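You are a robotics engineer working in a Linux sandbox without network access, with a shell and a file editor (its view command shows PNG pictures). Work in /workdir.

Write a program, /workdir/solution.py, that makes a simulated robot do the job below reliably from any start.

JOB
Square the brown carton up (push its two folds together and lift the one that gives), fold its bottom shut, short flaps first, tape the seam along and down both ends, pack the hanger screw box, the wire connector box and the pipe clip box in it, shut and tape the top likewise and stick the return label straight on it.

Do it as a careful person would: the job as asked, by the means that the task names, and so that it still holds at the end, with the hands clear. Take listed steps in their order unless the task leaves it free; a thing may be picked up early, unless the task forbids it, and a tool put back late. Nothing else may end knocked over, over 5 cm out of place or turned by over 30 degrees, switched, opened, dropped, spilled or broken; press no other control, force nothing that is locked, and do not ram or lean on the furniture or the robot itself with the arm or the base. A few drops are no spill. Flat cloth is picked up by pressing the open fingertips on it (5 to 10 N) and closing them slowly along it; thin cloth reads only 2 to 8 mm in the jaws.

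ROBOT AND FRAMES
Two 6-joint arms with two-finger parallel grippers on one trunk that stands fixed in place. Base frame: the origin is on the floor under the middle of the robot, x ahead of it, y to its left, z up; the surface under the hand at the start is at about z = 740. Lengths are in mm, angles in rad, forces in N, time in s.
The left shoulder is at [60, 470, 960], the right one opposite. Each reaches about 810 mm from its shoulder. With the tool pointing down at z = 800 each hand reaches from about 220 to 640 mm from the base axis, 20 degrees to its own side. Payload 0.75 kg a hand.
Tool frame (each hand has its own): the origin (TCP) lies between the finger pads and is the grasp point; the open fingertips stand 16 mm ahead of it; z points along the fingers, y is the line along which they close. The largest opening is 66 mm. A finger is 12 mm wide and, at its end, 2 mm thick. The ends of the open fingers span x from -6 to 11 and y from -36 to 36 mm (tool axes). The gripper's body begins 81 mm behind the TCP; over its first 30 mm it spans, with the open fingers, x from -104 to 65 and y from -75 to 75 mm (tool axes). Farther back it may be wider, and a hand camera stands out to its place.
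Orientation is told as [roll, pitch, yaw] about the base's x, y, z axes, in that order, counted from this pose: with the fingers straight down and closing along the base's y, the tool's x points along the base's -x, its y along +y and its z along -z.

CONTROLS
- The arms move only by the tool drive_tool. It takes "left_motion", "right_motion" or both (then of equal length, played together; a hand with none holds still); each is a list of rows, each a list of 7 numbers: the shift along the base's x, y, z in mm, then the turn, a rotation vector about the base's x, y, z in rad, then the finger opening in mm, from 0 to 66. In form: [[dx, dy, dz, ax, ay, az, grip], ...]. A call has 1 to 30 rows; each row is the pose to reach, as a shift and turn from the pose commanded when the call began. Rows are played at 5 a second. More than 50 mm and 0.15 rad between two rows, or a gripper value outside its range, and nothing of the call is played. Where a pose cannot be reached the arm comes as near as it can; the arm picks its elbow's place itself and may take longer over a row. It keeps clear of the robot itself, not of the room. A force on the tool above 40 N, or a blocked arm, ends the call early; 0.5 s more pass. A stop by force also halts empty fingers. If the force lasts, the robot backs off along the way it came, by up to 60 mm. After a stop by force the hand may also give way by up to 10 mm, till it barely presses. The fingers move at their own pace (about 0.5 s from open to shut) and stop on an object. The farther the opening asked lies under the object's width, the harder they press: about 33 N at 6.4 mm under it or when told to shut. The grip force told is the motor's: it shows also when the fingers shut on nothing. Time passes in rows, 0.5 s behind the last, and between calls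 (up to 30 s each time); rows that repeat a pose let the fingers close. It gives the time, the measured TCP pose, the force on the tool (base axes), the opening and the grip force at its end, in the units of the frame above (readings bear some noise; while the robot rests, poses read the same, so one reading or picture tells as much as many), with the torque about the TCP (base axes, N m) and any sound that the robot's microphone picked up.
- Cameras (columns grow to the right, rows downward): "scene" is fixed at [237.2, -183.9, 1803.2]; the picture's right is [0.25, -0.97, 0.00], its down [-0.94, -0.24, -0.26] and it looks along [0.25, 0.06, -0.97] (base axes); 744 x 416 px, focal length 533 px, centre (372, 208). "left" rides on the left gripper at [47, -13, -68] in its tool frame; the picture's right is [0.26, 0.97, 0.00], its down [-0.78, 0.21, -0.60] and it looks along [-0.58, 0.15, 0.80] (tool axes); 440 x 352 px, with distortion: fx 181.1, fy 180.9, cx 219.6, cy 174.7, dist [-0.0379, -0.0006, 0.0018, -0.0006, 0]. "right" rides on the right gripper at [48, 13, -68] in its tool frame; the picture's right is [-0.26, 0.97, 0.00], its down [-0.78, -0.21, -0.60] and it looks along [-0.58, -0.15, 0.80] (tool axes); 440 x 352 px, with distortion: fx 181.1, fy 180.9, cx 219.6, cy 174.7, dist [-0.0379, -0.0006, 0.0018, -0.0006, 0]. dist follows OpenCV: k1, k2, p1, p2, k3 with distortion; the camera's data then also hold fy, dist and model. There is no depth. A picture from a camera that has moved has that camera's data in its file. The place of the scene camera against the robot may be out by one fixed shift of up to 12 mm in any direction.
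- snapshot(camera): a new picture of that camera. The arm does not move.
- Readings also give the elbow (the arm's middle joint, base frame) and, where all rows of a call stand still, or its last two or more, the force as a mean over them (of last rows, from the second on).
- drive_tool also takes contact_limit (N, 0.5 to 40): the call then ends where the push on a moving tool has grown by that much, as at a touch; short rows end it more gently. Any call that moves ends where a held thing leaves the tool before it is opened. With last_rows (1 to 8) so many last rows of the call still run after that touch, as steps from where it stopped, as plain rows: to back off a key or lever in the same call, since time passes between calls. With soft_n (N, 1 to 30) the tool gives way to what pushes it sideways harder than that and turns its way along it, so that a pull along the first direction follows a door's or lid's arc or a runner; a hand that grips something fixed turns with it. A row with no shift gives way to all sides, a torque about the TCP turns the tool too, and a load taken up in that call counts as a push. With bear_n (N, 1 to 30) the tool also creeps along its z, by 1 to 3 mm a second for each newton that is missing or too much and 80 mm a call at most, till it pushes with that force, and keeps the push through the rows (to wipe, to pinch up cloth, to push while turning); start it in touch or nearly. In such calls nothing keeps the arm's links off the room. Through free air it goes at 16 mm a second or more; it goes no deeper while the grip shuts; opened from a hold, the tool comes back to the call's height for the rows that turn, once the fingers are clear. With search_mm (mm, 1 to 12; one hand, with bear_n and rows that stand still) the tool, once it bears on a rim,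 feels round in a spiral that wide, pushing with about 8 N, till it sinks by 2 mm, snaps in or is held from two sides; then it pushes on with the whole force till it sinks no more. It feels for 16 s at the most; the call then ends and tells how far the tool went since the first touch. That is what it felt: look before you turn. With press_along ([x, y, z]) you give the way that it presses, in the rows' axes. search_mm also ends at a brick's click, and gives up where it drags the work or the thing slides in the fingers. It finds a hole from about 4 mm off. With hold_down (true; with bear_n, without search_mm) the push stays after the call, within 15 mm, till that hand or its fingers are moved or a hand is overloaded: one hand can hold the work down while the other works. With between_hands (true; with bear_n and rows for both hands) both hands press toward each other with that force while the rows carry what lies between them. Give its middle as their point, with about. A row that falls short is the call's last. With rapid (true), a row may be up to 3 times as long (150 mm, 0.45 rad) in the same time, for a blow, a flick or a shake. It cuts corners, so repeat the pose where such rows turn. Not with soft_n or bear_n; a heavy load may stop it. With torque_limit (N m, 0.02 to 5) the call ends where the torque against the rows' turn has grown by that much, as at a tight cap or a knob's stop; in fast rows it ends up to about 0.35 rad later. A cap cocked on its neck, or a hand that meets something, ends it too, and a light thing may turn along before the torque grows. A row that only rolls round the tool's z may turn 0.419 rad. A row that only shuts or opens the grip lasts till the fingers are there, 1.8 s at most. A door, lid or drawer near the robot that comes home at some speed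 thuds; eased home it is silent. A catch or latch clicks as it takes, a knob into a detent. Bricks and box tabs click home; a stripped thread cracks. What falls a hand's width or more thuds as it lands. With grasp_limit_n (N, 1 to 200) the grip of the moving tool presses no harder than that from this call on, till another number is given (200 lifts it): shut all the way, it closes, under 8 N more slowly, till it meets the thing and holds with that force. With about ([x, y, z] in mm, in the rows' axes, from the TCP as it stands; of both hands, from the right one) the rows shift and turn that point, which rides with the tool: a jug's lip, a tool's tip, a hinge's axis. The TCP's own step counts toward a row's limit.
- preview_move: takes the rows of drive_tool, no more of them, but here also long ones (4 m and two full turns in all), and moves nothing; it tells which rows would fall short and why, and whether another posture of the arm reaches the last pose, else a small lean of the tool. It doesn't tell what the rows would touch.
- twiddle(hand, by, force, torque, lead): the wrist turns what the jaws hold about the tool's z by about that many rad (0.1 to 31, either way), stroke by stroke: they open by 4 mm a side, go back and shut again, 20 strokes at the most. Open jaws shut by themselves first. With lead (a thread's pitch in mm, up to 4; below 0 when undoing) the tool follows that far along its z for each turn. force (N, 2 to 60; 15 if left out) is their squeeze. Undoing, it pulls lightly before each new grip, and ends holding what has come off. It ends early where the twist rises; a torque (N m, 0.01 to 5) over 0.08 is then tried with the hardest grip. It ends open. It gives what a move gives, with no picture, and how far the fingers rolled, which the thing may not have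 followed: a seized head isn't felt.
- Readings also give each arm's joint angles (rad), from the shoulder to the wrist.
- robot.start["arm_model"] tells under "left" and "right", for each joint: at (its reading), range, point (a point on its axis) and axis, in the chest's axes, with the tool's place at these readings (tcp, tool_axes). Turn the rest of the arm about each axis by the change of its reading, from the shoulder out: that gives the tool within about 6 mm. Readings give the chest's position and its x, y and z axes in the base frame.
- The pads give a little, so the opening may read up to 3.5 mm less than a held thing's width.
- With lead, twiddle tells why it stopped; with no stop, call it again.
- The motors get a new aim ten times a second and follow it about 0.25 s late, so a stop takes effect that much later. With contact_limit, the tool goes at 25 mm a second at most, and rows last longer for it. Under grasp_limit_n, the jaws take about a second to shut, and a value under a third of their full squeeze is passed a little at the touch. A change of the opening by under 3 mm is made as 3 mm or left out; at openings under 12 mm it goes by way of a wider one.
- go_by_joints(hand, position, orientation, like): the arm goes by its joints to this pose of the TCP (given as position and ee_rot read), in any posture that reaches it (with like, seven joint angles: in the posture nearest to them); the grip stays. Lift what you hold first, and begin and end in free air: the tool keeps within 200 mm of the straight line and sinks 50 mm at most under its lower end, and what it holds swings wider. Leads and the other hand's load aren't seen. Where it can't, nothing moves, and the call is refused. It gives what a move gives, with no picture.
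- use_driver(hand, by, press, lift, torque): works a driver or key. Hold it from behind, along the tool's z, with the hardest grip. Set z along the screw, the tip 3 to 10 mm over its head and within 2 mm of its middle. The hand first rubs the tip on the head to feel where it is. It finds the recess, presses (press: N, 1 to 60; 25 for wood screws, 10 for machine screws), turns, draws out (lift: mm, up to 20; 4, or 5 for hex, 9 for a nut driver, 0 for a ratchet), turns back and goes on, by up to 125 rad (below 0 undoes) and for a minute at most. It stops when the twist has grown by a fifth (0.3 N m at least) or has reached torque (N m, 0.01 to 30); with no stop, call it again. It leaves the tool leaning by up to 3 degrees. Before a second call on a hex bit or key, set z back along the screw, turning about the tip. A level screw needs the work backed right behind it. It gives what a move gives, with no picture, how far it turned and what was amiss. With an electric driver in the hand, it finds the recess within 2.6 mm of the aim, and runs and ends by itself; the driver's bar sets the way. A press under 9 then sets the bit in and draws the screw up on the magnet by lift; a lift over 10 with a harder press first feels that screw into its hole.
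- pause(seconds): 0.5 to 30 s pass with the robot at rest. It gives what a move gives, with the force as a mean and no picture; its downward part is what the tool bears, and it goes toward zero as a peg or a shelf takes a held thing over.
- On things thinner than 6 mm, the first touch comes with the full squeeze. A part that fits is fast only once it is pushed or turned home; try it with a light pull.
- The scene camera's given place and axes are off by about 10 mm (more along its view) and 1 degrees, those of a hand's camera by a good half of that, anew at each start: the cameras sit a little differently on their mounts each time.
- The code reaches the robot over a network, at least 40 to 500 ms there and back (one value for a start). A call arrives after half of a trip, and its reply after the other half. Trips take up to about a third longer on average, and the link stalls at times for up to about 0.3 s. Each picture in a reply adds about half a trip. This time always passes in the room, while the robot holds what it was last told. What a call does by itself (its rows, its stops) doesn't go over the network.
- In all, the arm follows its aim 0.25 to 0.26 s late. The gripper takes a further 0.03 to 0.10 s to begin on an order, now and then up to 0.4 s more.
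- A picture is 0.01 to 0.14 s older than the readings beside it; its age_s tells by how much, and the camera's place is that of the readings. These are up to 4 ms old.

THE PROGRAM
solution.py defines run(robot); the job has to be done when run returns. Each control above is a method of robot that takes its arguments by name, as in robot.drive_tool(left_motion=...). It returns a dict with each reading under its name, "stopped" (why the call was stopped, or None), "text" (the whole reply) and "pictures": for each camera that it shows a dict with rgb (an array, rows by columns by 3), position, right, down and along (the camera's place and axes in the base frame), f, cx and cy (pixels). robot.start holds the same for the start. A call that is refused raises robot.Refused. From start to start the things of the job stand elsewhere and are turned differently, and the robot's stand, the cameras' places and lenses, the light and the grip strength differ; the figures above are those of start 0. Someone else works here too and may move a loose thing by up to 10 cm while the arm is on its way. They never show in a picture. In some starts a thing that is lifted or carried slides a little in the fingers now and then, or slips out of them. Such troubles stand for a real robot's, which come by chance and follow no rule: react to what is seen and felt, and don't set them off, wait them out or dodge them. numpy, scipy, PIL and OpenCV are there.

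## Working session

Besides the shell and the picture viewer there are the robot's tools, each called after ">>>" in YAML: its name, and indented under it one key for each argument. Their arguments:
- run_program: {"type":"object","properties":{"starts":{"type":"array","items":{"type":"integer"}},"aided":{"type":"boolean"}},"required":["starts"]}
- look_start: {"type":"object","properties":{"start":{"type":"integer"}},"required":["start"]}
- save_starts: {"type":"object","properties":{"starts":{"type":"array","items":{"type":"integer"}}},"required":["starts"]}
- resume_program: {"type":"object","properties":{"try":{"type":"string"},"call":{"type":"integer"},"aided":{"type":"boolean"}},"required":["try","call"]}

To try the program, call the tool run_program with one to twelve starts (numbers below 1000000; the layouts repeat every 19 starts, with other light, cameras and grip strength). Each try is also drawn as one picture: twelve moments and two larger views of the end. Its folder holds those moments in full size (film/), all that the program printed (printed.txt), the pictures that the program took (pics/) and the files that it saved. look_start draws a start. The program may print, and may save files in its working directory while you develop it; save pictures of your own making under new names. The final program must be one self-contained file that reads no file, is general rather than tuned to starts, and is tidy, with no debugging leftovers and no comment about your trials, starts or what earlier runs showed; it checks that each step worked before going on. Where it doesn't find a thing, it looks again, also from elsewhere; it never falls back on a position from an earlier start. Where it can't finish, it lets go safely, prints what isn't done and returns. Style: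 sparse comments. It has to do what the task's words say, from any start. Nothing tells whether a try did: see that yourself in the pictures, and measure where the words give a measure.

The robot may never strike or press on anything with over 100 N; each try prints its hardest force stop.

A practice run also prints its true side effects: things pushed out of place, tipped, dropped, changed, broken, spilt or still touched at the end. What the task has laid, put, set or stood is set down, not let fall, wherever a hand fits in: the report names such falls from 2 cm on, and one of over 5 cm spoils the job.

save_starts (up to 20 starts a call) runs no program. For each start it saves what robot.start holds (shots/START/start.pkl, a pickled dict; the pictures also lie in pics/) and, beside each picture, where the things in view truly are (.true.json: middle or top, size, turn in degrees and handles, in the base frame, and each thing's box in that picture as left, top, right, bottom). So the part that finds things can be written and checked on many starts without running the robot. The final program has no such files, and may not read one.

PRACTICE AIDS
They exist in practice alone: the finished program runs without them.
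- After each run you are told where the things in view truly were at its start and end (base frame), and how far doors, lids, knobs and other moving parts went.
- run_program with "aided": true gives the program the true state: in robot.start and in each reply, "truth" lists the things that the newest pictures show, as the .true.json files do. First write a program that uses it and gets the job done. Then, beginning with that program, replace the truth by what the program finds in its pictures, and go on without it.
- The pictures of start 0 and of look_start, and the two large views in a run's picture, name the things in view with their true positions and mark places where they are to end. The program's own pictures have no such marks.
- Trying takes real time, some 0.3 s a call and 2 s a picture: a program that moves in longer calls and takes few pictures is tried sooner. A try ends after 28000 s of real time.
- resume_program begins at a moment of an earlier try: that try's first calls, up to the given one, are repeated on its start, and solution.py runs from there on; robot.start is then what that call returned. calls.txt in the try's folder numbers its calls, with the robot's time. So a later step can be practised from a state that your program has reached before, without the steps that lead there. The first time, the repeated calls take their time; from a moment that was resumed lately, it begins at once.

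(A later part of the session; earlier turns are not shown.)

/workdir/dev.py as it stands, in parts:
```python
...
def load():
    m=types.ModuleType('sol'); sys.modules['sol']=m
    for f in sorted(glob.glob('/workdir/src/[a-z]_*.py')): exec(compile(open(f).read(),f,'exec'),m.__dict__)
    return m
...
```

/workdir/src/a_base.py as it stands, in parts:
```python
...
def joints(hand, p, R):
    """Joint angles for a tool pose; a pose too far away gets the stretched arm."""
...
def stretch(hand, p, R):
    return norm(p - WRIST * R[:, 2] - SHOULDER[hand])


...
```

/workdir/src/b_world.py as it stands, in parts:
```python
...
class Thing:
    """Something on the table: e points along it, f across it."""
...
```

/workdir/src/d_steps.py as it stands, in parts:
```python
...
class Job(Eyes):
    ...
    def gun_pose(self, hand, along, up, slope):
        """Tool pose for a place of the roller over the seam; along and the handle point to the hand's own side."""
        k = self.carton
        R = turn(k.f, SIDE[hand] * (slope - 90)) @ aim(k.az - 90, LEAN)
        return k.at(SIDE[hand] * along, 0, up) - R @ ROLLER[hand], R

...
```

```bash
cd /workdir && cat src/d_steps.py
```

```text
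# ---------------------------------------------------------------- the job

class Job(Eyes):
    def obstacles(self, *but):
        return [self.feeder, self.gun] + [box for name, box in self.boxes.items() if name not in but]

    # ---- boxes

    def box_grasp(self, hand, box, others, tilts=(0, 10, -10, 20, -20, 30, -30, 38, -38), leans=(0, 6, -6, 12, -12)):
        """The most upright reachable grasp across a box that keeps clear of the other things."""
        p = level(box.c, TABLE + box.size[2] - 6)
        best = None
        for half, tilt, lean in itertools.product((0, 180), tilts, leans):
            R = aim(box.az + half, tilt) @ turn(X, lean)
            if reaches(hand, p, R) and reaches(hand, p + 70 * Z, R):
                cost = abs(tilt) + 3 * abs(lean) + 4 * abs(joints(hand, p, R)[5]) + 8 * max(0, 4 - hand_gap(p, R, others))
                if best is None or cost < best[0]:
                    best = cost, (p, R)

    def pick_box(self, hand, name, **limits):
        """Lift a box; gives its pose in the tool's frame."""
        self.jaws[hand] = 66
        for _ in range(4):
            grasp = self.box_grasp(hand, self.boxes[name], self.obstacles(name), **limits)
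            if grasp is None:
                return None
            p, R = grasp
            self.travel({hand: [within_reach(hand, p + 150 * Z, R), (p + 55 * Z, R)]})
            self.settle({hand: (p + 55 * Z, R)}, tries=1)
            box = self.boxes[name] = self.see_box(hand, name)
            grasp = self.box_grasp(hand, box, self.obstacles(name), **limits)
            if grasp is None or norm(grasp[0] - p) > 25 or norm(rotvec(grasp[1] @ R.T)) > .5:
                continue
            p, R = grasp
            self.go({hand: (p + 28 * Z + self.cmd[hand][0] - self.pose(hand)[0], R)}, step=20)
            self.settle({hand: (p + 28 * Z, R)}, 1.5)
            self.shift(hand, -28 * Z, step=10)
            self.settle({hand: (p, R)}, 4, 1)
            self.grip(hand, 0, 15, 5)
            q, Q = self.pose(hand)
            self.shift(hand, 70 * Z, step=20)
            if self.opening(hand) > box.size[1] - 9:
                return Q.T @ (level(q, TABLE) - q), Q.T @ box.e
            self.grip(hand, 66)
        raise Failed(f'the {name} could not be picked up')

    def put_box(self, hand, name, place):
        size = BOXES[name]
        R = self.cmd[hand][1]
        turns = [turn(Z, wrap(place.az - self.boxes[name].az + half)) @ R for half in (0, 180)]
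        p = level(place.c, TABLE + size[2] - 6)
        R = min(turns, key=lambda R: 9 * (not reaches(hand, p + 70 * Z, R)) + abs(joints(hand, p, R)[5]))
        self.travel({hand: [within_reach(hand, level(self.cmd[hand][0], TABLE + 170), self.cmd[hand][1]), (p + 135 * Z, R)]})
        self.go({hand: (p + 20 * Z, R)}, step=25)
        self.settle({hand: (p + 14 * Z, R)}, 4, 1)
        self.shift(hand, (p[2] - 2 - self.pose(hand)[0][2]) * Z, step=7)
        self.grip(hand, 66)
        self.shift(hand, 110 * Z)
        self.boxes[name] = Thing(level(place.c, TABLE), place.az, size)

    def free_spot(self, name, cost):
        """The cheapest place for a box with room for the fingers round it."""
        best = None
        for x, y, az in itertools.product(np.arange(max(self.edge, 230) + 50, 640, 15),
                                          np.arange(-150, self.left_edge - 45, 15), (0, 90)):
            box = Thing((x, y, TABLE), az, BOXES[name])
            rim = box.outline()
            if rim[:, 0].min() < self.edge + 15 or rim[:, 1].max() > self.left_edge - 15:
                continue
            score = cost(box)
            if best is None or score < best[0]:
                score += 4 * max(0, 38 - min(t.distance(rim).min() for t in self.obstacles(name))) ** 2
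                if best is None or score < best[0]:
                    best = score, box
        return best[1]

    def work_gap(self, box):
        points = outlines([box])
        return min(zone_gaps(k.c[None], k.az, STAGES[stage]['free'], points)[0] for stage, k in self.places.items())

    def clear_table(self):
        """Stand the boxes to the left of where the carton will be worked on."""
        self.places = {stage: plan_place(stage, [self.feeder, self.gun], self.edge, self.carton) for stage in STAGES}

        def parking(box):
            return max(0, 40 - self.work_gap(box)) ** 2 + .3 * norm(box.c[:2] - (420, 330)) + .3 * box.az

        def handover(box):
            return max(norm(box.c[:2] - SHOULDER[h][:2]) for h in HANDS) + .2 * (90 - box.az)

        for name in sorted(BOXES, key=lambda name: -self.boxes[name].c[1]):
            box = self.boxes[name]
            if self.work_gap(box) > 30 and self.box_grasp('left', box, self.obstacles(name), **PACKING_GRASP):
                continue
            if not self.pick_box('left', name):
                self.home('left')
                if not self.pick_box('right', name):
                    raise Failed(f'the {name} is out of reach')
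                self.put_box('right', name, self.free_spot(name, handover))
                self.home('right')
                if not self.pick_box('left', name):
                    raise Failed(f'the {name} is out of reach')
            self.put_box('left', name, self.free_spot(name, parking))
        self.home('left')

    # ---- squaring

    def drag_flat(self):
        """Slide the flat carton to where both hands reach its folds."""
        for _ in range(4):
            k, _ = self.see_lying()
            goal = plan_place('square', self.obstacles(), self.edge, k)
            way = level(goal.c - k.c, 0)
            if norm(way) < 22:
                return
            self.jaws['right'] = 66
            spot = level(k.at(-85, -20), TABLE + 12)
            R = aim(azimuth(spot + way / 2 - SHOULDER['right']), 15)
            self.travel({'right': [tip_at(spot + 130 * Z, R), tip_at(spot + 15 * Z, R)]})
            self.press('right', 5)
            p = self.pose('right')[0]
            bend = X * way[0] if way[0] < 0 else Y * way[1]
            self.go({'right': [(p + bend, R), (p + way, R)]}, step=20, bear_n=7, press_along=[0, 0, -1])
            self.shift('right', level(p + way - self.pose('right')[0], 0), step=15, bear_n=5, press_along=[0, 0, -1])
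            self.shift('right', 120 * Z)
            self.sync('right')
            self.home('right')

    def square(self):
        """Push the folds together and lift the right one."""
        k = self.carton
        self.jaws.update(left=0, right=66)
        stop = tip_at(level(k.at(LENGTH / 2 + 22), TABLE), aim(k.az + 180, 45, -90))
        fold = tip_at(level(k.at(-LENGTH / 2 - WIDTH - 22), TABLE), aim(k.az, 42))
        goals = {'left': stop, 'right': fold}
        self.travel({h: [(p + 150 * Z, R), (p + 30 * Z, R)] for h, (p, R) in goals.items()})
        self.settle({h: (p + 15 * Z, R) for h, (p, R) in goals.items()}, 4)
        self.press('left', 6)
        self.press('right', 3)
        self.shift('right', 60 * k.e + 5 * Z, step=6, bear_n=1, press_along=[0, 0, -1])
        self.press('right', 10, k.e, tries=7)
        for _ in range(3):
            self.shift('right', 20 * Z, step=10, bear_n=10, press_along=list(k.e))
        tip = self.tip('right')
        start = np.degrees(np.arcsin(np.clip((tip[2] - TABLE - 4) / (WIDTH + 6), 0, 1)))
        self.hinge = level(tip + (WIDTH + 6) * cos(start) * k.e, TABLE + 4)
        self.swing_wall([(a, 7) for a in np.linspace(start, 92, 6)[1:]])
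        self.go({'left': (self.cmd['left'][0] + 90 * k.e + 120 * Z, self.cmd['left'][1])})
        self.sync('left')
        self.swing_wall([(93, 13), (106, 13), (117, 11), (127, 9), (134, 8)])
        self.wait(4)
        self.swing_wall([(118, 7), (102, 6), (87, 3)])
        self.shift('right', 90 * Z, step=12)
        self.sync('right')
        self.home()

    def swing_wall(self, stations):
        k = self.carton
        for a, force in stations:
            spoke = -cos(a) * k.e + sin(a) * Z
            radius = (self.tip('right') - self.hinge)
            radius = norm(vec(radius @ k.e, radius[2]))
            R = aim(k.az, np.interp(a, (20, 90), (42, 20)))
            self.go({'right': tip_at(self.hinge + np.clip(radius, 155, 180) * spoke, R)}, step=12, bear_n=force,
                    press_along=list(-spoke))

    # ---- carrying

    def carry(self, hold, goal, roll, tilts=(0, 0), rolls=(0, 180)):
        """Take the carton by its end walls at hold and set that point down at goal, rolled about its length."""
        top = max(hold.c[2], goal.c[2]) + (15 if not roll else 110 if abs(roll) < 100 else 140)
        middle = (hold.c + goal.c) / 2 - 15 * X
        stations = [(hold.c, hold.az, 0), (level(hold.c, top), hold.az, 0)]
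        stations += [(level(middle, top), (hold.az + goal.az) / 2, t) for t in np.linspace(0, 1, 2 + int(abs(roll) // 15))]
        stations += [(level(goal.c, top), goal.az, 1), (goal.c + 12 * Z, goal.az, 1)]

        def grasp(h, base, c, az, t, gap=0):
            R = turn(heading(az), roll * t) @ aim(az + 90 + 90 * SIDE[h], 90, base)
            tilt = np.interp(t, (0, .3, .7, 1), (tilts[0], 0, 0, tilts[1]))
            R = turn(R[:, 1], tilt * np.sign(-np.cross(R[:, 1], R[:, 2])[2])) @ R
            return tip_at(c + SIDE[h] * (LENGTH / 2 + CARD + gap) * heading(az), R)

        def strain(h, base):
            q = np.array([joints(h, *grasp(h, base, *s)) for s in stations])
            return abs(q[:, [3, 5]]).max() + abs(np.diff(q, axis=0)).max()

        base = {h: min(rolls, key=lambda b: strain(h, b)) for h in HANDS}
        self.jaws.update(left=66, right=66)
        first = {h: grasp(h, base[h], *stations[0], 22) for h in HANDS}
        self.travel({h: [grasp(h, base[h], hold.c + 150 * Z, hold.az, 0, 60), grasp(h, base[h], hold.c + 25 * Z, hold.az, 0, 35)]
                     for h in HANDS})
        self.go(first, step=15)
        self.settle(first, 4)
        self.go({h: grasp(h, base[h], *stations[0], 4) for h in HANDS}, step=6)
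        for _ in range(4):
            before = (self.tip('left') - self.tip('right')) @ hold.e
            self.go({h: self.cmd[h] for h in HANDS}, rest=7, bear_n=7, between_hands=True)
            if before - (self.tip('left') - self.tip('right')) @ hold.e < 2:
                break
        span = (self.tip('left') - self.tip('right')) @ hold.e
        log('span', span)
        for h in HANDS:
            self.cmd[h] = grasp(h, base[h], *stations[0])[0], self.cmd[h][1]
        self.go({h: [grasp(h, base[h], *s) for s in stations[1:]] for h in HANDS}, step=18, swing=.09, bear_n=7, between_hands=True)
        drop = np.mean([self.tip(h)[2] for h in HANDS]) - goal.c[2] + 4
        self.go({h: (self.cmd[h][0] - drop * Z, self.cmd[h][1]) for h in HANDS}, step=5, rest=2, bear_n=5, between_hands=True)
        for h in HANDS[::-1]:
            self.shift(h, SIDE[h] * 60 * goal.e, step=10)
            self.sync(h)
        self.go({h: (self.cmd[h][0] + SIDE[h] * 20 * goal.e + 160 * Z, self.cmd[h][1]) for h in HANDS})
        self.home()

    def stand_up(self):
        k, angle = self.see_lying()
        hold = Thing(k.at(-WIDTH / 2 * cos(angle), 0, WIDTH / 2), k.az)
        goal = plan_place('bottom', self.obstacles(), self.edge, k)
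        self.carry(hold, Thing(level(goal.c, ON_FLAPS), goal.az), 90, rolls=(90, -90))

    def turn_over(self):
        k, _ = self.see_standing(ON_FLAPS)
        goal = plan_place('top', self.obstacles(), self.edge, k)
        self.carry(Thing(k.at(z=-20), k.az), Thing(level(goal.c, ON_BOTTOM + 20), goal.az), -180, (15, 15))

    # ---- flaps

    def fold_short(self, height, right_end):
        """Fold both short flaps in against each other and hold them until the creases take."""
        k, angles = self.see_standing(height)
        self.jaws.update(left=66, right=66)

        def at(h, a):
            R = aim(k.az + 90 + 90 * SIDE[h], np.interp(a, (95, 135), (27, 21)))
            return tip_at(flap_point(k, h, np.interp(a, (60, 135), (62, 44)), a, off=4), R)

        first = {h: at(h, angles[h] - 25) for h in HANDS}
        self.travel({h: (p + SIDE[h] * 45 * k.e + 30 * Z, R) for h, (p, R) in first.items()})
        self.go(first)
        self.settle(first, 3)
        arc = (-8, 0, 8, 16, 26, 38, 52, 68, 84, 102, 120, 138, 140)
        self.track({'left': [at('left', a) for a in arc], 'right': [at('right', min(a, right_end)) for a in arc]}, step=6)
        self.report('deep')
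        self.wait(9)
        self.go({h: [at(h, 95), at(h, 70), (at(h, 70)[0] + 70 * Z + SIDE[h] * 50 * k.e, at(h, 70)[1])] for h in HANDS}, step=14)
        self.sync(*HANDS)
        self.home()

    def pinch_flap(self, hand, flap, angle, along, R):
        """Anchor the carton by a standing flap."""
        self.jaws[hand] = 66
        p = tip_at(flap_point(self.carton, flap, 62, angle, along, 0), R)[0]
        self.travel({hand: (p + 70 * Z, R)})
        self.land(hand, p, R)
        self.grip(hand, 0)
        self.press(hand, 8, tries=1, hold_down=True)

    def swing_flap(self, flap, start, R):
        """Push a long flap near its edge until it leans, then press it down."""
        k = self.carton
        inward = k.f if flap == 'front' else -k.f
        hinge = flap_point(k, flap, 0, 0, 68, 0)
        p = tip_at(flap_point(k, flap, 66, start - 6, 68, 22), R)[0]
        self.travel({'left': within_reach('left', p + 65 * Z, R)})
        self.land('left', p, R)
        for _ in range(10):
            tip = self.tip('left') - hinge
            if tip @ inward > 33:
                break
            self.shift('left', np.clip(38 - tip @ inward, 8, 25) * inward + np.clip(62 - tip[2], -6, 6) * Z, step=6)
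        log('  swung', tip @ inward, tip[2])
        aimed = (self.cmd['left'][0] + TIP * R[:, 2] - hinge) @ inward
        self.shift('left', (np.clip(aimed, 70, 82) - aimed) * inward - tip[2] * Z, step=6)
        self.press('left', 13, hold_down=True)

    def fold_long(self, height):
        """The stiffer right arm holds the carton, the left one folds and then stays across the seam."""
        k, angles = self.see_standing(height)
        self.jaws['left'] = 0
        self.pinch_flap('right', 'front', angles['front'], 10, aim(k.az, 28))
        self.swing_flap('back', angles['back'], aim(k.az + 192, 45))
        self.report('back')
        self.sync('right')
        self.grip('right', 66)
        self.shift('right', 60 * Z, step=20)
        self.jaws['right'] = 36
        p, R = tip_at(k.at(8, 46, 56), aim(k.az, 26))
        self.go({'right': within_reach('right', p + 115 * Z, R)}, step=25)
        self.land('right', p + 12 * Z, R)
        self.press('right', 14, hold_down=True)
        self.sync('left')
        self.shift('left', 130 * Z + 20 * k.e)
        self.swing_flap('front', angles['front'], aim(k.az + 180, 45))
        self.report('front')
        self.sync('left')
        self.jaws['left'] = 66
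        self.shift('left', (10 - k.local(self.tip('left'))[1]) * k.f + 8 * Z, step=15, rest=3)
        self.press('left', 10, hold_down=True)
        self.sync('right')
        self.shift('right', 100 * Z - 60 * k.e, step=15)
        self.home('right')
        self.report('straddled')
        log(k.local(self.tip('left')))

    # ---- taping

    def take_gun(self):
        """Lift the gun by its handle and let it swing down to the far side of the fingers."""
        self.jaws['right'] = 56
        gun = self.see_gun()
        p, R = gun.at(-102, 17, 27), aim(gun.az, 0)
        self.travel({'right': (p + 110 * Z, R)})
        self.land('right', p, R)
        self.grip('right', 0)
        self.gun_grasp = self.pose('right')
        self.go({'right': [(p + a * gun.e + b * Z, R) for a, b in ((20, 100), (70, 200), (70, 320))]}, step=20)
        self.go({'right': (level(p + 70 * gun.e, TABLE + 370), aim(gun.az, LEAN))})
        self.let_hang('right')

    def let_hang(self, hand):
        self.grip(hand, 0, 10, 8)
        self.grip(hand, 0, 200, 5)

    def gun_pose(self, hand, along, up, slope):
        """Tool pose for a place of the roller over the seam; along and the handle point to the hand's own side."""
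        k = self.carton
        R = turn(k.f, SIDE[hand] * (slope - 90)) @ aim(k.az - 90, LEAN)
        return k.at(SIDE[hand] * along, 0, up) - R @ ROLLER[hand], R

    def roller(self, hand):
        p, R = self.pose(hand)
        return self.carton.local(p + R @ ROLLER[hand]) * (SIDE[hand], 1, 1)

    def lay_strip(self, hand):
        """From the middle of the seam to the hand's own end and down that wall."""
        k, off = self.carton, np.zeros(3)

        def pose(along, up, slope):
            p, R = self.gun_pose(hand, along + off[0], up + off[2], slope)
            return within_reach(hand, p + off[1] * k.f, R)

        def roll(*stations, step=8):
            self.sounds.clear()
            self.go({hand: [pose(*s) for s in stations]}, step=step)
            self.gst(stations[-1], hand)
            return ' '.join(self.sounds).count('rip')

        self.go({hand: [pose(120, 170, 40), pose(-5, 160, 18), pose(-5, 130, 18)]}, step=25)
        off += (-5, 0, 130) - self.roller(hand)
        log('off', off)
        rips = roll((-10, 20, 18))
        rips += roll((50, 20, 18), (118, 22, 8), step=10)
        roll((138, 45, 4), (162, 62, 4))
        off[2] += np.clip(60 - self.roller(hand)[2], -12, 12)
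        for along in range(134, 95, -8):
            if roll((along, 62, 4)):
                break
        roll((along - 4, 62, 4), (along - 4, 30, 4), step=5)
        roll((along - 4, 10, 4), step=5)
        roll((along + 10, 10, 30), (along + 14, 15, 58), step=14)
        roll((215, 50, 65), (260, 130, 80), step=20)

    def pass_gun(self, giver, taker):
        """Hand the hanging gun over above the carton."""
        roller = vec(290, 0, self.carton.c[2] + 112)
        at = {h: (roller + vec(31 * -1, 0, LEVER[h]), aim(-90 * SIDE[h], LEAN)) for h in HANDS}
        self.jaws[taker] = 66
        p, R = at[taker]
        back = p + SIDE[taker] * 90 * Y + 15 * Z
        self.travel({giver: within_reach(giver, at[giver][0] + 35 * Z, at[giver][1]), taker: within_reach(taker, back + SIDE[taker] * 60 * Y, R)})
        self.settle({giver: at[giver], taker: (back, R)}, 3)
        self.let_hang(giver)
        p = p + self.pose(giver)[0] - at[giver][0]
        self.snap(taker)
        self.shift(taker, p + SIDE[taker] * 40 * Y - self.pose(taker)[0], step=15)
        self.settle({taker: (p + SIDE[taker] * 35 * Y, R)}, 2.5)
        self.shift(taker, p - self.pose(taker)[0], step=10)
        self.settle({taker: (p, R)}, 3)
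        self.snap(taker)
        self.grip(taker, 0)
        self.grip(giver, 66)
        self.shift(giver, SIDE[giver] * 110 * Y + 10 * Z, step=20)
        self.let_hang(taker)

    def hold_carton(self, hand):
        k = self.carton
        self.jaws[hand] = 50
        p, R = tip_at(k.at(SIDE[hand] * 80, 0, 56), aim(k.az + 90 + 90 * SIDE[hand], 45))
        self.travel({hand: (p + 80 * Z + SIDE[hand] * 30 * k.e, R)})
        self.land(hand, p + 14 * Z, R)
        self.press(hand, 12, hold_down=True)

    def tape(self):
        self.take_gun()
        self.mark('strip1')
        self.lay_strip('right')
        self.mark('pass1')
        self.tape2()

    def tape2(self):
        self.sync('left')
        self.shift('left', 90 * Z + 90 * self.carton.e)
        self.pass_gun('right', 'left')
        self.mark('strip2')
        self.travel({'left': self.gun_pose('left', 250, 150, 80)})
        self.hold_carton('right')
        self.lay_strip('left')
        self.mark('pass2')
        self.sync('right')
        self.shift('right', 90 * Z - 90 * self.carton.e)
        self.pass_gun('left', 'right')
        self.home('left')

    def shut(self, height):
        self.fold_short(height, 140 if height == ON_FLAPS else 98)
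        self.mark('long')
        self.fold_long(height)


LEAN, LEVER = 55, {'left': 190, 'right': 242}
ROLLER = {h: aim(0, LEAN).T @ vec(0, 31 * SIDE[h], -LEVER[h]) for h in HANDS}
PACKING_GRASP = dict(tilts=(12,), leans=(0,))
```

```bash
cd /workdir && cat dev.py aided.py cfg.py lg.sh lk.py last.sh
```

```text
"""Harness: logging, truth, saving and resuming. Not part of the final program."""
import sys, os, glob, pickle, json, time, traceback, types
import numpy as np
np.set_printoptions(precision=1, suppress=True, linewidth=220)
def source(): return '\n\n'.join(open(f).read() for f in sorted(glob.glob('/workdir/src/[a-z]_*.py')))
def load():
    m=types.ModuleType('sol'); sys.modules['sol']=m
    for f in sorted(glob.glob('/workdir/src/[a-z]_*.py')): exec(compile(open(f).read(),f,'exec'),m.__dict__)
    return m
def key(r): return '%.1f_%.0f_%.0f'%(r['clock'],r['left_position'][0],r['right_position'][0])
def run(robot):
    S=load(); cfg={}
    exec(compile(open('/workdir/cfg.py').read(),'cfg','exec'),S.__dict__)
    logf=open('log.txt','a'); t0=time.time()
    def log(*a): print(*[np.round(x,1) if isinstance(x,(float,np.ndarray)) else x for x in a],file=logf,flush=True)
    S.log=log; S.print=log
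    I=lambda v:'('+','.join('%.0f'%x for x in v)+')'
    S.I=I
    class Dev(S.Aided if hasattr(S,'Aided') else S.Job):
        n=0; npic=0; verbose=True
        def call(s,control,**a):
            before={h:s.pose(h) for h in S.HANDS}
            t1=time.time(); c1=s.read['clock']; r=super().call(control,**a); s.n+=1; print(control,len(a.get('left_motion',a.get('right_motion',[]))),'bear_n' in a,round(s.read['clock']-c1,2),round(time.time()-t1,2),file=open('times.txt','a'))
            if 'truth' in r and control=='snapshot':
                s.seen=[t['name'].replace('brown carton ','') for t in r['truth']]
                s.truth={**s.truth,**dict(zip(s.seen,r['truth']))}
            if control=='snapshot':
                s.npic+=1; c=a['camera']; who=[f.name for f in traceback.extract_stack() if f.filename.startswith('/workdir/src') or f.filename=='cfg']
                pic={k:v for k,v in r['pictures'][c].items() if k!='rgb'}
                import cv2; os.makedirs('p',exist_ok=True); cv2.imwrite(f'p/{s.n:04d}_{c}.png',r['pictures'][c]['rgb'][...,::-1])
                pickle.dump(dict(pic=pic,truth=r.get('truth'),who=who,pose={h:s.pose(h) for h in S.HANDS},jaws=dict(s.jaws),step=s.stepname),open(f'p/{s.n:04d}_{c}.pkl','wb'))
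            if control=='drive_tool':
                ex={k:v for k,v in r.items() if k not in ('clock','stopped','text','pictures','truth','chest position','chest axes') and not k.startswith(('left_','right_')) and 'joints allow' not in k and 'stop' not in k}
                txt=''
                for h in S.HANDS:
                    if h+'_motion' in a:
                        want=s.cmd[h][0]+np.array(a[h+'_motion'][-1][:3])
                        txt+=f" {h[0].upper()}{I(s.pose(h)[0])} lag{I(want-s.pose(h)[0])} F{I(s.force(h))} g{s.opening(h):.0f}"
                opt=''.join(f' {k[:4]}{v}' for k,v in a.items() if k in('bear_n','contact_limit'))
                bad=(' !!'+r['stopped'][:70] if r['stopped'] else '')+(' '+str(ex)[:150] if ex else '')
                print(f'#{s.n}{txt}{opt}{bad}',file=logf,flush=True)
            return r
    if robot.start['clock']>0:
        want=[float(x) for x in key(robot.start).split('_')]
        fs=sorted([f for f in glob.glob('/workdir/runs/*/st_*.pkl') if np.allclose([float(x) for x in f[:-4].split('_')[-3:]],want,atol=1.01)],key=os.path.getmtime)
        if not fs: raise SystemExit('no state '+key(robot.start))
        job=Dev.__new__(Dev); job.__dict__.update(pickle.load(open(fs[-1],'rb'))); job.robot=robot; job.read=robot.start
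    else:
        job=Dev(robot); job.truth={t['name'].replace('brown carton ',''):t for t in robot.start.get('truth',[])}; job.seen=list(job.truth); job.stepname=''
    def mark(name):
        job.stepname=name
        pickle.dump({k:v for k,v in job.__dict__.items() if k not in('robot','mark')},open(f'st_{job.n}_{key(job.read)}.pkl','wb'))
        log(f'== {name} @call {job.n} pics {job.npic} clock {job.read["clock"]:.0f} real {time.time()-t0:.0f}')
    job.mark=mark
    try: S.main(job)
    except Exception: log(traceback.format_exc()[-900:])
    mark('end')
EDGES={(630,-71):(298,336),(615,89):(280,438),(582,50):(234,452),(615,-61):(282,328),(587,-34):(270,242),(620,80):(300,464),(526,-130):(188,302),(558,-148):(220,248),(531,-9):(330,370),(559,75):(290,404),(576,27):(280,330),(652,81):(342,428),(570,-20):(294,340),(605,19):(302,388),(509,-2):(276,388),(641,-62):(274,338),(520,-20):(214,326)}
class Aided(Job):
    def tbox(s,n): t=s.truth[n]; return Thing(level(t['centre'],TABLE),t['yaw'],BOXES[n])
    def survey(s):
        s.home(); s.snap('scene'); s.snap('right'); T=s.truth
        l=T['return label']; a=l['yaw']+90
        s.label=Thing(l['centre'],a); s.feeder=Thing(level(l['centre'],TABLE)+14*heading(a),a,(145,118,75))
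        g=T['red tape gun']; s.gun=Thing(level(g['centre'],TABLE),g['yaw'],GUN)
        s.edge,s.left_edge=EDGES[min(EDGES,key=lambda k:norm(vec(*k)-l['centre'][:2]))]
        s.boxes={n:s.tbox(n) for n in BOXES}; s.tlying()
    def see_gun(s): return s.gun
    def gst(s,tag,hand):
        if not getattr(s,'watch',1): return
        s.snap('scene'); k=s.carton; t=s.truth['red tape gun']; txt=''
        if 'red tape gun' in s.seen:
            c=vec(*t['centre']); h=vec(*t['handles'][0]); a=unit(c-h); p,R=s.pose(hand); w=unit(np.cross(a,-SIDE[hand]*R[:,1])); u=turn(w,-10.3)@a; v=np.cross(w,u)
            txt=f"true {I(k.local(h+230*u-31*v)*(SIDE[hand],1,1))} slope {np.degrees(np.arctan2(-u[2],-SIDE[hand]*u@k.e)):.0f} grasp {I(np.stack([u,v,w])@(p-h))}"
        kk=s.tstand(s.height)[0]
        log('  ',tag,'est',I(s.roller(hand)),txt,'g',s.opening(hand),'carton',I(k.local(kk.c)) if 'inside' in s.seen else '?',round(kk.az-k.az))
    def see_box(s,h,n): s.snap(h); return s.tbox(n)
    def tlying(s):
        T=s.truth; t=T['inside']; s.carton=Thing(level(t['top'],TABLE+4)+45*heading(t['yaw']+90),t['yaw']+180)
        w=[T[k]['now'] if k!='back wall' else 180-T[k]['now'] for k in ('left wall','right wall','back wall') if k in s.seen]
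        log('  lying',I(s.carton.c),s.carton.az,w); return s.carton,(w or [0])[0]
    def see_lying(s): s.snap('scene'); return s.tlying()
    def tstand(s,height):
        T=s.truth; t=T['inside']; k=Thing(level(t['top'],height),wrap(t['yaw']-90,180)+90)
        up='bottom' if height>850 else 'top'; ang={}
        for n in ('left','right','front','back'):
            m=f'{n} {up} flap'
            if m in s.seen:
                d=k.local(vec(*T[m]['pivot'])); ang[('left' if d[0]>0 else 'right') if n in('left','right') else ('back' if d[1]>0 else 'front')]=T[m]['now']
        return k,ang
    def see_standing(s,height):
        s.snap('scene'); s.height=height; k,ang=s.tstand(height); log('  standing',I(k.c),k.az,ang,s.truth['inside']['top'][2],s.shear())
        s.carton=k; return k,{**dict.fromkeys(('left','right','front','back'),0),**ang}
    def report(s,tag,cam='scene'):
        s.snap(cam); k,ang=s.tstand(s.height); log('  ',tag,I(k.c) if 'inside' in s.seen else '?',k.az,ang,s.truth['inside']['top'][2],s.shear()); return k
    def shear(s): T=s.truth; return [T[k]['now'] if k!='back wall' else 180-T[k]['now'] for k in ('left wall','right wall','back wall') if k in s.seen][:1]
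def steps(job,*names):
    for n in names:
        n=n if isinstance(n,tuple) else (n,)
        job.mark(n[0]); getattr(job,n[0])(*n[1:])
CAMT={'left':(vec(47,-13,-68),np.array([[.26,.97,0],[-.78,.21,-.6],[-.58,.15,.8]]).T),'right':(vec(48,13,-68),np.array([[-.26,.97,0],[-.78,-.21,-.6],[-.58,-.15,.8]]).T)}
def campose(h,eye,at,up=Z):
    o,C=CAMT[h]; u,_,vt=np.linalg.svd(C); C=u@vt
    z=unit(at-eye); y=unit(up-z*(up@z)); R=np.stack([np.cross(y,z),y,z],1)@C.T
    return eye-R@o,R
exec(open('/workdir/aided.py').read())
def main(job):
    steps(job,'stand_up',('shut',ON_FLAPS),'tape')
#!/bin/bash
# lg.sh [from-pattern] [q]: compact log of the last run; q hides plain moves
f=$(./last.sh)/log.txt
if [ -n "$2" ]; then sed -n "/${1:-.}/,\$p" $f | grep -v '^#' --line-buffered | cut -c1-220; sed -n "/${1:-.}/,\$p" $f | grep '^#.*\(!!\|{\)' | cut -c1-200 | head -20; else sed -n "/${1:-.}/,\$p" $f | cut -c1-220; fi
import sys,glob,cv2,os
from mont import mont
# lk.py cols scale filter [run] [crop x0,y0,x1,y1]; hand pictures are turned upright
runs=sorted(glob.glob('/workdir/runs/*'),key=lambda s:int(os.path.basename(s).split('_')[0]))
run=runs[-1] if len(sys.argv)<5 or sys.argv[4]=='-' else glob.glob(f'/workdir/runs/{sys.argv[4]}*')[0]
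fs=sorted(glob.glob(run+'/p/*.png')); flt=sys.argv[3] if len(sys.argv)>3 else ''
if flt.startswith('film'): fs=sorted(glob.glob(run+'/film/*.png')); flt=flt[4:]
if ':' in flt:
    c,sl=flt.split('/') if '/' in flt else ('',flt)
    fs=[f for f in fs if c in os.path.basename(f)][slice(*[int(x) if x else None for x in sl.split(':')])]
else: fs=[f for f in fs if any(k in os.path.basename(f) for k in flt.split(','))]
ims=[cv2.imread(f) for f in fs]
ims=[i[::-1,::-1].copy() if 'left' in f or 'right' in f else i for i,f in zip(ims,fs)]
if len(sys.argv)>5: a,b,c,d=map(int,sys.argv[5].split(',')); ims=[i[b:d,a:c] if i.shape[1]>500 else i for i in ims]
mont(ims,int(sys.argv[1]),'/workdir/v/a.png',float(sys.argv[2]),[os.path.basename(f) for f in fs]); print(run,len(fs))
#!/bin/bash
ls -d /workdir/runs/* | sort -V | tail -1
```

View /workdir/v/a.png

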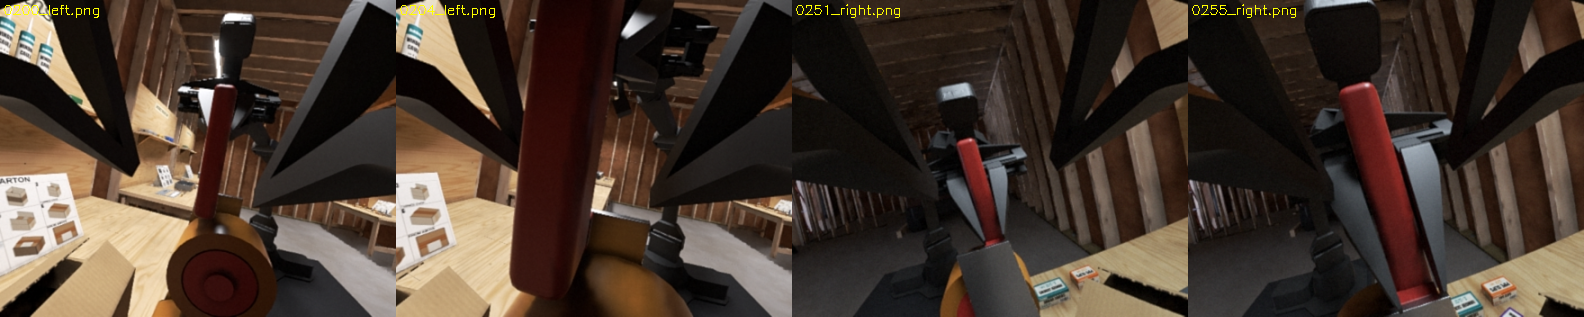

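```bash
cd /workdir && ./lg.sh "== tape" | head -120
```

```text
== tape @call 159 pics 14 clock 289 real 165
#160 R(430,-626,854) lag(16,-5,23) F(-4,3,2) g56
#161 R(435,-628,784) lag(12,-2,19) F(2,-1,4) g56
#162 R(439,-630,764) lag(20,-3,23) F(-8,3,4) g56
#163 R(448,-631,766) lag(18,-2,23) F(-10,4,3) g56
#164 R(449,-631,767) lag(17,-2,23) F(-11,4,2) g22
#165 R(503,-617,1057) lag(12,-1,30) F(-16,5,-12) g22
#166 R(505,-618,1071) lag(11,0,39) F(12,-8,-3) g22
#167 R(505,-619,1072) lag(10,0,38) F(11,-7,-4) g22
#168 R(505,-619,1072) lag(10,0,38) F(9,-4,-4) g22
== strip1 @call 168 pics 14 clock 307 real 194
#169 R(372,-302,1086) lag(12,2,24) F(-1,-0,1) g22
off [-5.1 19.2 29.2]
#170 R(394,-290,1013) lag(9,0,15) F(2,-1,6) g22
   (-10, 20, 18) est (-23,3,54) true (-36,2,68) slope 10 grasp (-19,-3,-25) g 21.8 carton ? -2
#172 R(386,-428,969) lag(15,-5,21) F(-5,6,5) g22
   (118, 22, 8) est (106,-4,42) true (92,-5,66) slope 1 grasp (-21,-6,-24) g 22.2 carton (0,28,0) -2
#174 R(386,-476,985) lag(14,-5,29) F(1,1,-13) g22
   (162, 62, 4) est (153,-3,61) true (141,-4,64) slope 5 grasp (-23,-6,-24) g 21.8 carton (0,28,0) -2
#176 R(389,-451,987) lag(12,-2,26) F(5,-6,-12) g22
   (134, 62, 4) est (128,-2,64) true (117,-1,66) slope 5 grasp (-22,-6,-25) g 21.8 carton (0,28,0) -2
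#178 R(390,-442,987) lag(11,-2,26) F(7,-6,-12) g22
   (126, 62, 4) est (119,-1,63) true (108,-2,66) slope 5 grasp (-22,-6,-25) g 21.8 carton (0,28,0) -2
#180 R(390,-434,987) lag(12,-3,26) F(7,-6,-12) g22
   (118, 62, 4) est (111,-2,64) true (100,-3,67) slope 4 grasp (-21,-5,-25) g 21.8 carton (0,28,0) -2
#182 R(390,-427,987) lag(12,-1,26) F(7,-4,-13) g22
   (110, 62, 4) est (104,-2,64) true (93,-1,66) slope 5 grasp (-22,-6,-24) g 21.8 carton (0,28,0) -2
#184 R(389,-419,987) lag(12,-1,26) F(7,-4,-12) g22
   (102, 62, 4) est (96,-2,64) true (86,-2,66) slope 5 grasp (-21,-6,-24) g 21.8 carton (0,28,0) -2
#186 R(391,-416,963) lag(10,-0,18) F(2,-2,6) g22
   (98, 30, 4) est (91,1,55) true (79,1,66) slope -1 grasp (-22,-6,-24) g 21.6 carton (0,28,0) -2
#188 R(390,-416,943) lag(12,-0,18) F(1,0,7) g22
   (98, 10, 4) est (90,-0,41) true (78,1,64) slope -5 grasp (-21,-6,-24) g 22.0 carton (0,28,0) -2
#190 R(390,-295,1124) lag(13,-2,16) F(-2,-4,-0) g26
   (116, 15, 58) est (82,-4,42) true (32,-7,69) slope 36 grasp (-20,9,-24) g 26.4 carton ? -2
#192 R(392,-349,1246) lag(10,-2,31) F(-5,-4,-13) g22
   (260, 130, 80) est (252,-4,128) true (256,-12,110) slope 81 grasp (-29,3,-22) g 21.6 carton (0,28,0) -2
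== pass1 @call 193 pics 26 clock 338 real 254
#194 L(417,82,1014) lag(-27,-15,25) F(11,-8,-1) g66
#195 L(287,165,1175) lag(-28,-15,17) F(6,-5,4) g66 R(248,4,1230) lag(12,-4,34) F(-7,-11,-13) g22
#196 L(272,142,1180) lag(-24,-19,18) F(-6,5,-4) g66 R(264,6,1220) lag(6,-10,43) F(9,14,6) g22
#197 L(264,113,1187) lag(-23,-19,18) F(-5,5,-5) g66 R(259,-0,1231) lag(6,-9,41) F(9,13,5) g22
#198 R(259,-0,1231) lag(7,-9,41) F(4,8,-2) g22
#199 R(258,-0,1232) lag(7,-9,40) F(5,8,-1) g22
#201 L(257,41,1178) lag(-22,-19,18) F(-4,8,-5) g66
#202 L(260,34,1181) lag(-24,-19,17) F(-5,6,-6) g66
#203 L(257,-0,1179) lag(-23,-18,18) F(-6,8,-6) g66
#205 L(260,0,1180) lag(-26,-19,17) F(-4,6,-0) g22
#206 R(256,-2,1239) lag(10,-8,33) F(6,10,6) g66
#207 R(257,-112,1257) lag(8,-7,25) F(7,8,7) g66
#208 L(259,-2,1176) lag(-25,-17,21) F(-2,5,-0) g22
#209 L(259,-2,1175) lag(-25,-17,22) F(-2,4,-0) g22
== strip2 @call 209 pics 28 clock 362 real 279
#210 L(418,180,1190) lag(-25,-11,28) F(9,-10,2) g22
#211 R(374,-205,1003) lag(12,-1,20) F(2,0,5) g50
#212 R(374,-174,973) lag(12,-1,20) F(2,-1,4) g50
#213 R(382,-177,952) lag(17,1,24) F(-10,-4,-0) g50
#214 R(388,-174,956) lag(16,-1,24) F(-9,-4,-0) g50
#215 R(390,-173,912) lag(13,-2,68) F(1,1,5) g50 bear12
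#216 R(390,-172,859) lag(13,-2,53) F(1,0,5) g50 bear12
#217 R(390,-173,806) lag(14,-2,53) F(2,0,4) g50 bear12
#218 R(386,-175,757) lag(17,1,50) F(-14,-10,20) g48 bear12
#219 R(386,-175,757) lag(17,0,-0) F(-12,-7,15) g49 bear12
#220 L(447,170,1126) lag(-56,-88,-33) F(2,1,-8) g27 !!stopped in row 11 (left hand): the arm was blocked; the commanded pose {'left hand out of reach, approached as far as the arm can': 'row 11 (row 11: joint 6 at its en
off [-141.3  -69.5   29.8]
#221 L(447,156,1127) lag(-104,-175,-93) F(2,-1,-1) g24 !!stopped in row 11 (left hand): the arm was blocked; the commanded pose
   (-10, 20, 18) est (133,94,98) true (164,19,61) slope 61 grasp (24,-8,-30) g 24.0 carton (28,87,0) 1
#223 L(440,147,1124) lag(-119,-96,-131) F(4,-2,-0) g24 !!stopped in row 10 (left hand): the arm was blocked; the commanded pose {'left hand out of reach, approached as far as the arm can': 'row 10 (row 10: joint 6 at its
   (118, 22, 8) est (127,104,98) true (157,20,61) slope 61 grasp (28,-9,-30) g 23.6 carton ? 1
#225 L(433,158,1117) lag(-111,-33,-106) F(6,7,9) g23 {'left hand out of reach, approached as far as the arm can': 'row 5 (row 5: joint 6 at its end (1 is at the shoulder); short by 7.0 mm and 0.035 rad)'
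   (162, 62, 4) est (127,100,100) true (150,20,59) slope 56 grasp (27,-10,-30) g 22.8 carton (19,90,0) 3
#227 L(433,159,1117) lag(-111,-62,-118) F(4,8,9) g23 {'left hand out of reach, approached as far as the arm can': 'row 1 (row 1: joint 6 at its end (1 is at the shoulder); short by 6.0 mm and 0.017 rad)'
   (134, 62, 4) est (128,100,100) true (150,18,59) slope 56 grasp (27,-10,-30) g 22.8 carton (19,90,0) 3
#229 L(432,160,1117) lag(-111,-71,-118) F(4,8,6) g23 {'left hand out of reach, approached as far as the arm can': 'row 1 (row 1: joint 6 at its end (1 is at the shoulder); short by 5.0 mm and 0.017 rad)'
   (126, 62, 4) est (127,98,101) true (148,17,60) slope 55 grasp (27,-9,-30) g 23.0 carton (19,90,0) 3
#231 L(432,160,1116) lag(-111,-79,-117) F(4,10,7) g23 {'left hand out of reach, approached as far as the arm can': 'row 1 (row 1: joint 6 at its end (1 is at the shoulder); short by 6.0 mm and 0.017 rad)'
   (118, 62, 4) est (127,98,101) true (149,15,60) slope 55 grasp (26,-9,-30) g 23.2 carton (18,90,0) 3
#233 L(430,159,1116) lag(-109,-86,-118) F(5,11,9) g24 {'left hand out of reach, approached as far as the arm can': 'row 1 (row 1: joint 6 at its end (1 is at the shoulder); short by 6.0 mm and 0.017 rad)'
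   (110, 62, 4) est (125,95,102) true (148,16,61) slope 55 grasp (28,-9,-30) g 23.6 carton (18,90,0) 3
#235 L(428,158,1117) lag(-107,-93,-118) F(2,14,9) g24 {'left hand out of reach, approached as far as the arm can': 'row 1 (row 1: joint 6 at its end (1 is at the shoulder); short by 5.0 mm and 0.017 rad)'
   (102, 62, 4) est (123,94,102) true (147,15,61) slope 55 grasp (28,-9,-30) g 23.6 carton (18,90,0) 3
#237 L(427,158,1116) lag(-83,-77,-92) F(1,15,8) g24 {'left hand out of reach, approached as far as the arm can': 'row 2 (row 2: joint 6 at its end (1 is at the shoulder); short by 6.0 mm and 0.017 rad)'
   (98, 30, 4) est (122,91,102) true (149,11,60) slope 56 grasp (28,-9,-30) g 24.0 carton (18,90,0) 3
#239 L(424,156,1117) lag(-68,-62,-113) F(2,17,9) g25 {'left hand out of reach, approached as far as the arm can': 'row 2 (row 2: joint 6 at its end (1 is at the shoulder); short by 6.0 mm and 0.017 rad)'
   (98, 10, 4) est (119,88,103) true (148,10,60) slope 56 grasp (28,-10,-30) g 24.6 carton (18,90,0) 3
#241 L(420,150,1117) lag(-100,-183,-32) F(-2,25,15) g26 {'left hand out of reach, approached as far as the arm can': 'row 3 (row 3: joint 6 at its end (1 is at the shoulder); short by 14.0 mm and 0.035 rad)
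   (116, 15, 58) est (110,82,105) true (148,5,59) slope 58 grasp (30,-9,-29) g 26.4 carton (17,90,0) 3
#243 L(283,-10,1180) lag(38,48,35) F(-3,17,-14) g18
   (260, 130, 80) est (55,-137,116) true (50,-159,112) slope 77 grasp (33,-6,-34) g 17.6 carton ? 3
== pass2 @call 244 pics 40 clock 406 real 340
#245 R(406,-282,840) lag(-3,-0,5) F(8,1,-6) g50
#246 L(226,-52,1164) lag(34,52,48) F(8,-17,5) g18 R(269,-146,1237) lag(-10,-4,7) F(-0,1,-5) g66
#247 L(244,-26,1172) lag(31,51,46) F(8,-13,2) g18 R(259,-121,1246) lag(-5,-0,2) F(-5,-6,-7) g66
#248 L(260,0,1179) lag(30,50,44) F(8,-11,0) g18 R(259,-92,1243) lag(-5,1,3) F(-5,-6,-7) g66
#249 L(257,1,1178) lag(33,49,45) F(4,-7,-3) g18
#250 L(257,1,1178) lag(33,49,45) F(2,-3,-7) g18
#252 R(256,-39,1228) lag(-5,0,3) F(-5,-8,-7) g66
#253 R(258,-34,1230) lag(-6,0,3) F(-6,-8,-8) g66
#254 R(255,2,1230) lag(-4,-0,3) F(-6,-9,-7) g66
#256 R(254,4,1231) lag(-3,-3,2) F(-6,-9,-3) g22
#257 L(257,3,1182) lag(33,47,41) F(2,-3,-4) g66
#258 L(256,112,1204) lag(34,48,29) F(6,-8,5) g66
#259 R(256,5,1226) lag(-5,-3,6) F(-2,-4,-0) g22
#260 R(257,5,1226) lag(-6,-4,7) F(0,1,0) g22
#261 L(253,422,1067) lag(37,48,23) F(6,-2,4) g66
== end @call 261 pics 42 clock 436 real 371
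```

```bash
cd /workdir && cat > t1.py <<'E'
import dev,numpy as np
S=dev.load(); globals().update(S.__dict__)
j=Job.__new__(Job)
for c in [(415,-56),(385,0),(450,-100)]:
  j.carton=Thing((*c,875),88)
  print(c)
  for h in HANDS:
    print(h,'pass',np.round(joints(h,vec(259,0,875+112+LEVER[h]),aim(-90*SIDE[h],LEAN)),2))
    for s in [(250,150,80),(120,170,40),(-5,160,18),(-10,20,18),(118,22,8),(162,62,4),(110,10,4),(130,15,58),(215,50,65),(260,130,80)]:
        p,R=j.gun_pose(h,*s); print('  ',s,p.round(),np.array2string(joints(h,p,R),precision=2),round(stretch(h,p,R)))
E
python3 t1.py
```

```text
(415, -56)
left pass [-1.   0.   1.4 -0.6  0.9  0.8]
   (250, 150, 80) [ 424.  196. 1217.] [-0.89 -0.11  1.46  0.68  1.08 -1.05] 489
   (120, 170, 40) [ 424.  189. 1191.] [-0.74 -0.28  1.85  0.5   0.43 -1.51] 411
   (-5, 160, 18) [ 421.  110. 1123.] [-0.88 -0.08  2.01  2.15  0.31  2.75] 374
   (-10, 20, 18) [421. 105. 983.] [-0.89  0.21  2.2   2.72  0.7   2.12] 326
   (118, 22, 8) [426. 246. 954.] [-0.47  0.17  2.55 -2.95  1.09  1.61] 232
   (162, 62, 4) [427. 293. 981.] [-0.27  0.06  2.61 -2.71  1.09  1.44] 217
   (110, 10, 4) [425. 241. 929.] [-0.49  0.32  2.55 -2.98  1.26  1.58] 234
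   (130, 15, 58) [ 422.  148. 1068.] [-0.9  -0.06  1.97  1.12  0.5  -1.98] 384
   (215, 50, 65) [ 424.  211. 1110.] [-0.79 -0.22  1.97  0.79  0.57 -1.48] 384
   (260, 130, 80) [ 424.  206. 1197.] [-0.87 -0.15  1.57  0.69  1.01 -1.08] 469
right pass [ 1.   0.1  1.2  0.5  1.1 -0.6]
   (250, 150, 80) [ 406. -317. 1269.] [ 0.65 -0.35  1.51 -0.51  1.14  0.78] 479
   (120, 170, 40) [ 405. -341. 1224.] [ 0.26 -0.57  1.96  0.34  0.59  0.61] 385
   (-5, 160, 18) [ 407. -271. 1139.] [ 0.49 -0.48  2.32  2.51  0.11 -1.21] 296
   (-10, 20, 18) [ 408. -266.  999.] [ 0.51 -0.15  2.6   3.07  0.7  -1.79] 220
   (118, 22, 8) [ 403. -409.  961.] [-0.26  0.04  2.73  2.25  1.25 -1.4 ] 182
   (162, 62, 4) [ 401. -457.  985.] [-0.5   0.    2.66  2.    1.32 -1.2 ] 201
   (110, 10, 4) [ 403. -405.  933.] [-0.24  0.24  2.73  2.31  1.42 -1.5 ] 182
   (130, 15, 58) [ 407. -288. 1112.] [ 0.61 -0.44  2.18 -0.63  0.44  1.38] 333
   (215, 50, 65) [ 405. -345. 1157.] [ 0.43 -0.54  2.07 -0.26  0.61  0.83] 360
   (260, 130, 80) [ 406. -327. 1249.] [ 0.62 -0.39  1.62 -0.5   1.07  0.79] 459
(385, 0)
left pass [-1.   0.   1.4 -0.6  0.9  0.8]
   (250, 150, 80) [ 394.  252. 1217.] [-0.84 -0.31  1.66  0.65  1.05 -1.01] 451
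   (120, 170, 40) [ 394.  245. 1191.] [-0.65 -0.47  2.01  0.27  0.43 -1.26] 374
   (-5, 160, 18) [ 391.  166. 1123.] [-0.84 -0.28  2.21  2.27  0.28  2.65] 323
   (-10, 20, 18) [391. 161. 983.] [-0.85  0.05  2.43  2.81  0.76  2.03] 265
   (118, 22, 8) [396. 302. 954.] [-0.27  0.09  2.73 -2.74  1.18  1.56] 183
   (162, 62, 4) [397. 349. 981.] [-0.01 -0.03  2.74 -2.44  1.19  1.35] 180
   (110, 10, 4) [395. 297. 929.] [-0.29  0.27  2.72 -2.78  1.38  1.57] 185
   (130, 15, 58) [ 392.  204. 1068.] [-0.86 -0.26  2.18  1.11  0.46 -1.96] 333
   (215, 50, 65) [ 394.  267. 1110.] [-0.71 -0.42  2.14  0.68  0.54 -1.34] 341
   (260, 130, 80) [ 394.  262. 1197.] [-0.82 -0.35  1.76  0.65  0.98 -1.03] 430
right pass [ 1.   0.1  1.2  0.5  1.1 -0.6]
   (250, 150, 80) [ 376. -261. 1269.] [ 0.91 -0.29  1.46 -0.69  1.27  1.  ] 488
   (120, 170, 40) [ 375. -285. 1224.] [ 0.61 -0.58  1.97 -0.25  0.58  1.24] 383
   (-5, 160, 18) [ 377. -215. 1139.] [ 0.79 -0.45  2.29 -1.94  0.25 -2.97] 303
   (-10, 20, 18) [ 378. -210.  999.] [ 0.81 -0.12  2.56 -2.76  0.73 -2.07] 229
   (118, 22, 8) [ 373. -353.  961.] [ 0.06 -0.03  2.85  2.6   1.21 -1.52] 147
   (162, 62, 4) [ 371. -401.  985.] [-0.27 -0.12  2.83  2.24  1.25 -1.29] 152
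   (110, 10, 4) [ 373. -349.  933.] [ 0.09  0.22  2.85  2.65  1.46 -1.59] 147
   (130, 15, 58) [ 377. -232. 1112.] [ 0.88 -0.39  2.13 -0.92  0.62  1.77] 344
   (215, 50, 65) [ 375. -289. 1157.] [ 0.75 -0.52  2.05 -0.64  0.75  1.29] 364
   (260, 130, 80) [ 376. -271. 1249.] [ 0.88 -0.34  1.58 -0.68  1.2   1.02] 467
(450, -100)
left pass [-1.   0.   1.4 -0.6  0.9  0.8]
   (250, 150, 80) [ 459.  152. 1217.] [-0.89  0.09  1.23  0.67  1.11 -1.02] 527
   (120, 170, 40) [ 459.  145. 1191.] [-0.77 -0.09  1.66  0.54  0.45 -1.56] 450
   (-5, 160, 18) [ 456.   66. 1123.] [-0.89  0.1   1.79  2.04  0.29  2.87] 423
   (-10, 20, 18) [456.  61. 983.] [-0.9   0.34  1.98  2.67  0.62  2.18] 382
   (118, 22, 8) [461. 202. 954.] [-0.55  0.27  2.36 -3.04  0.99  1.64] 284
   (162, 62, 4) [462. 249. 981.] [-0.39  0.16  2.44 -2.84  1.01  1.48] 264
   (110, 10, 4) [460. 197. 929.] [-0.57  0.39  2.36 -3.05  1.14  1.59] 286
   (130, 15, 58) [ 457.  104. 1068.] [-0.9   0.11  1.75  1.05  0.52 -1.91] 433
   (215, 50, 65) [ 459.  167. 1110.] [-0.81 -0.04  1.77  0.79  0.59 -1.49] 428
   (260, 130, 80) [ 459.  162. 1197.] [-0.87  0.04  1.35  0.68  1.03 -1.07] 508
right pass [ 1.   0.1  1.2  0.5  1.1 -0.6]
   (250, 150, 80) [ 441. -361. 1269.] [ 0.41 -0.33  1.49 -0.31  1.05  0.56] 483
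   (120, 170, 40) [ 440. -385. 1224.] [ 0.01 -0.47  1.9   0.69  0.68  0.23] 400
   (-5, 160, 18) [ 442. -315. 1139.] [ 0.23 -0.42  2.27  1.86  0.33 -0.62] 308
   (-10, 20, 18) [ 443. -310.  999.] [ 0.26 -0.1   2.54  2.7   0.74 -1.55] 235
   (118, 22, 8) [ 438. -453.  961.] [-0.41  0.14  2.56  2.09  1.26 -1.3 ] 230
   (162, 62, 4) [ 436. -501.  985.] [-0.59  0.12  2.48  1.9   1.33 -1.12] 253
   (110, 10, 4) [ 438. -449.  933.] [-0.39  0.3   2.57  2.14  1.38 -1.39] 229
   (130, 15, 58) [ 442. -332. 1112.] [ 0.37 -0.41  2.15 -0.12  0.34  0.79] 340
   (215, 50, 65) [ 440. -389. 1157.] [ 0.18 -0.47  2.02  0.12  0.57  0.38] 372
   (260, 130, 80) [ 441. -371. 1249.] [ 0.37 -0.36  1.6  -0.28  0.98  0.54] 464
```

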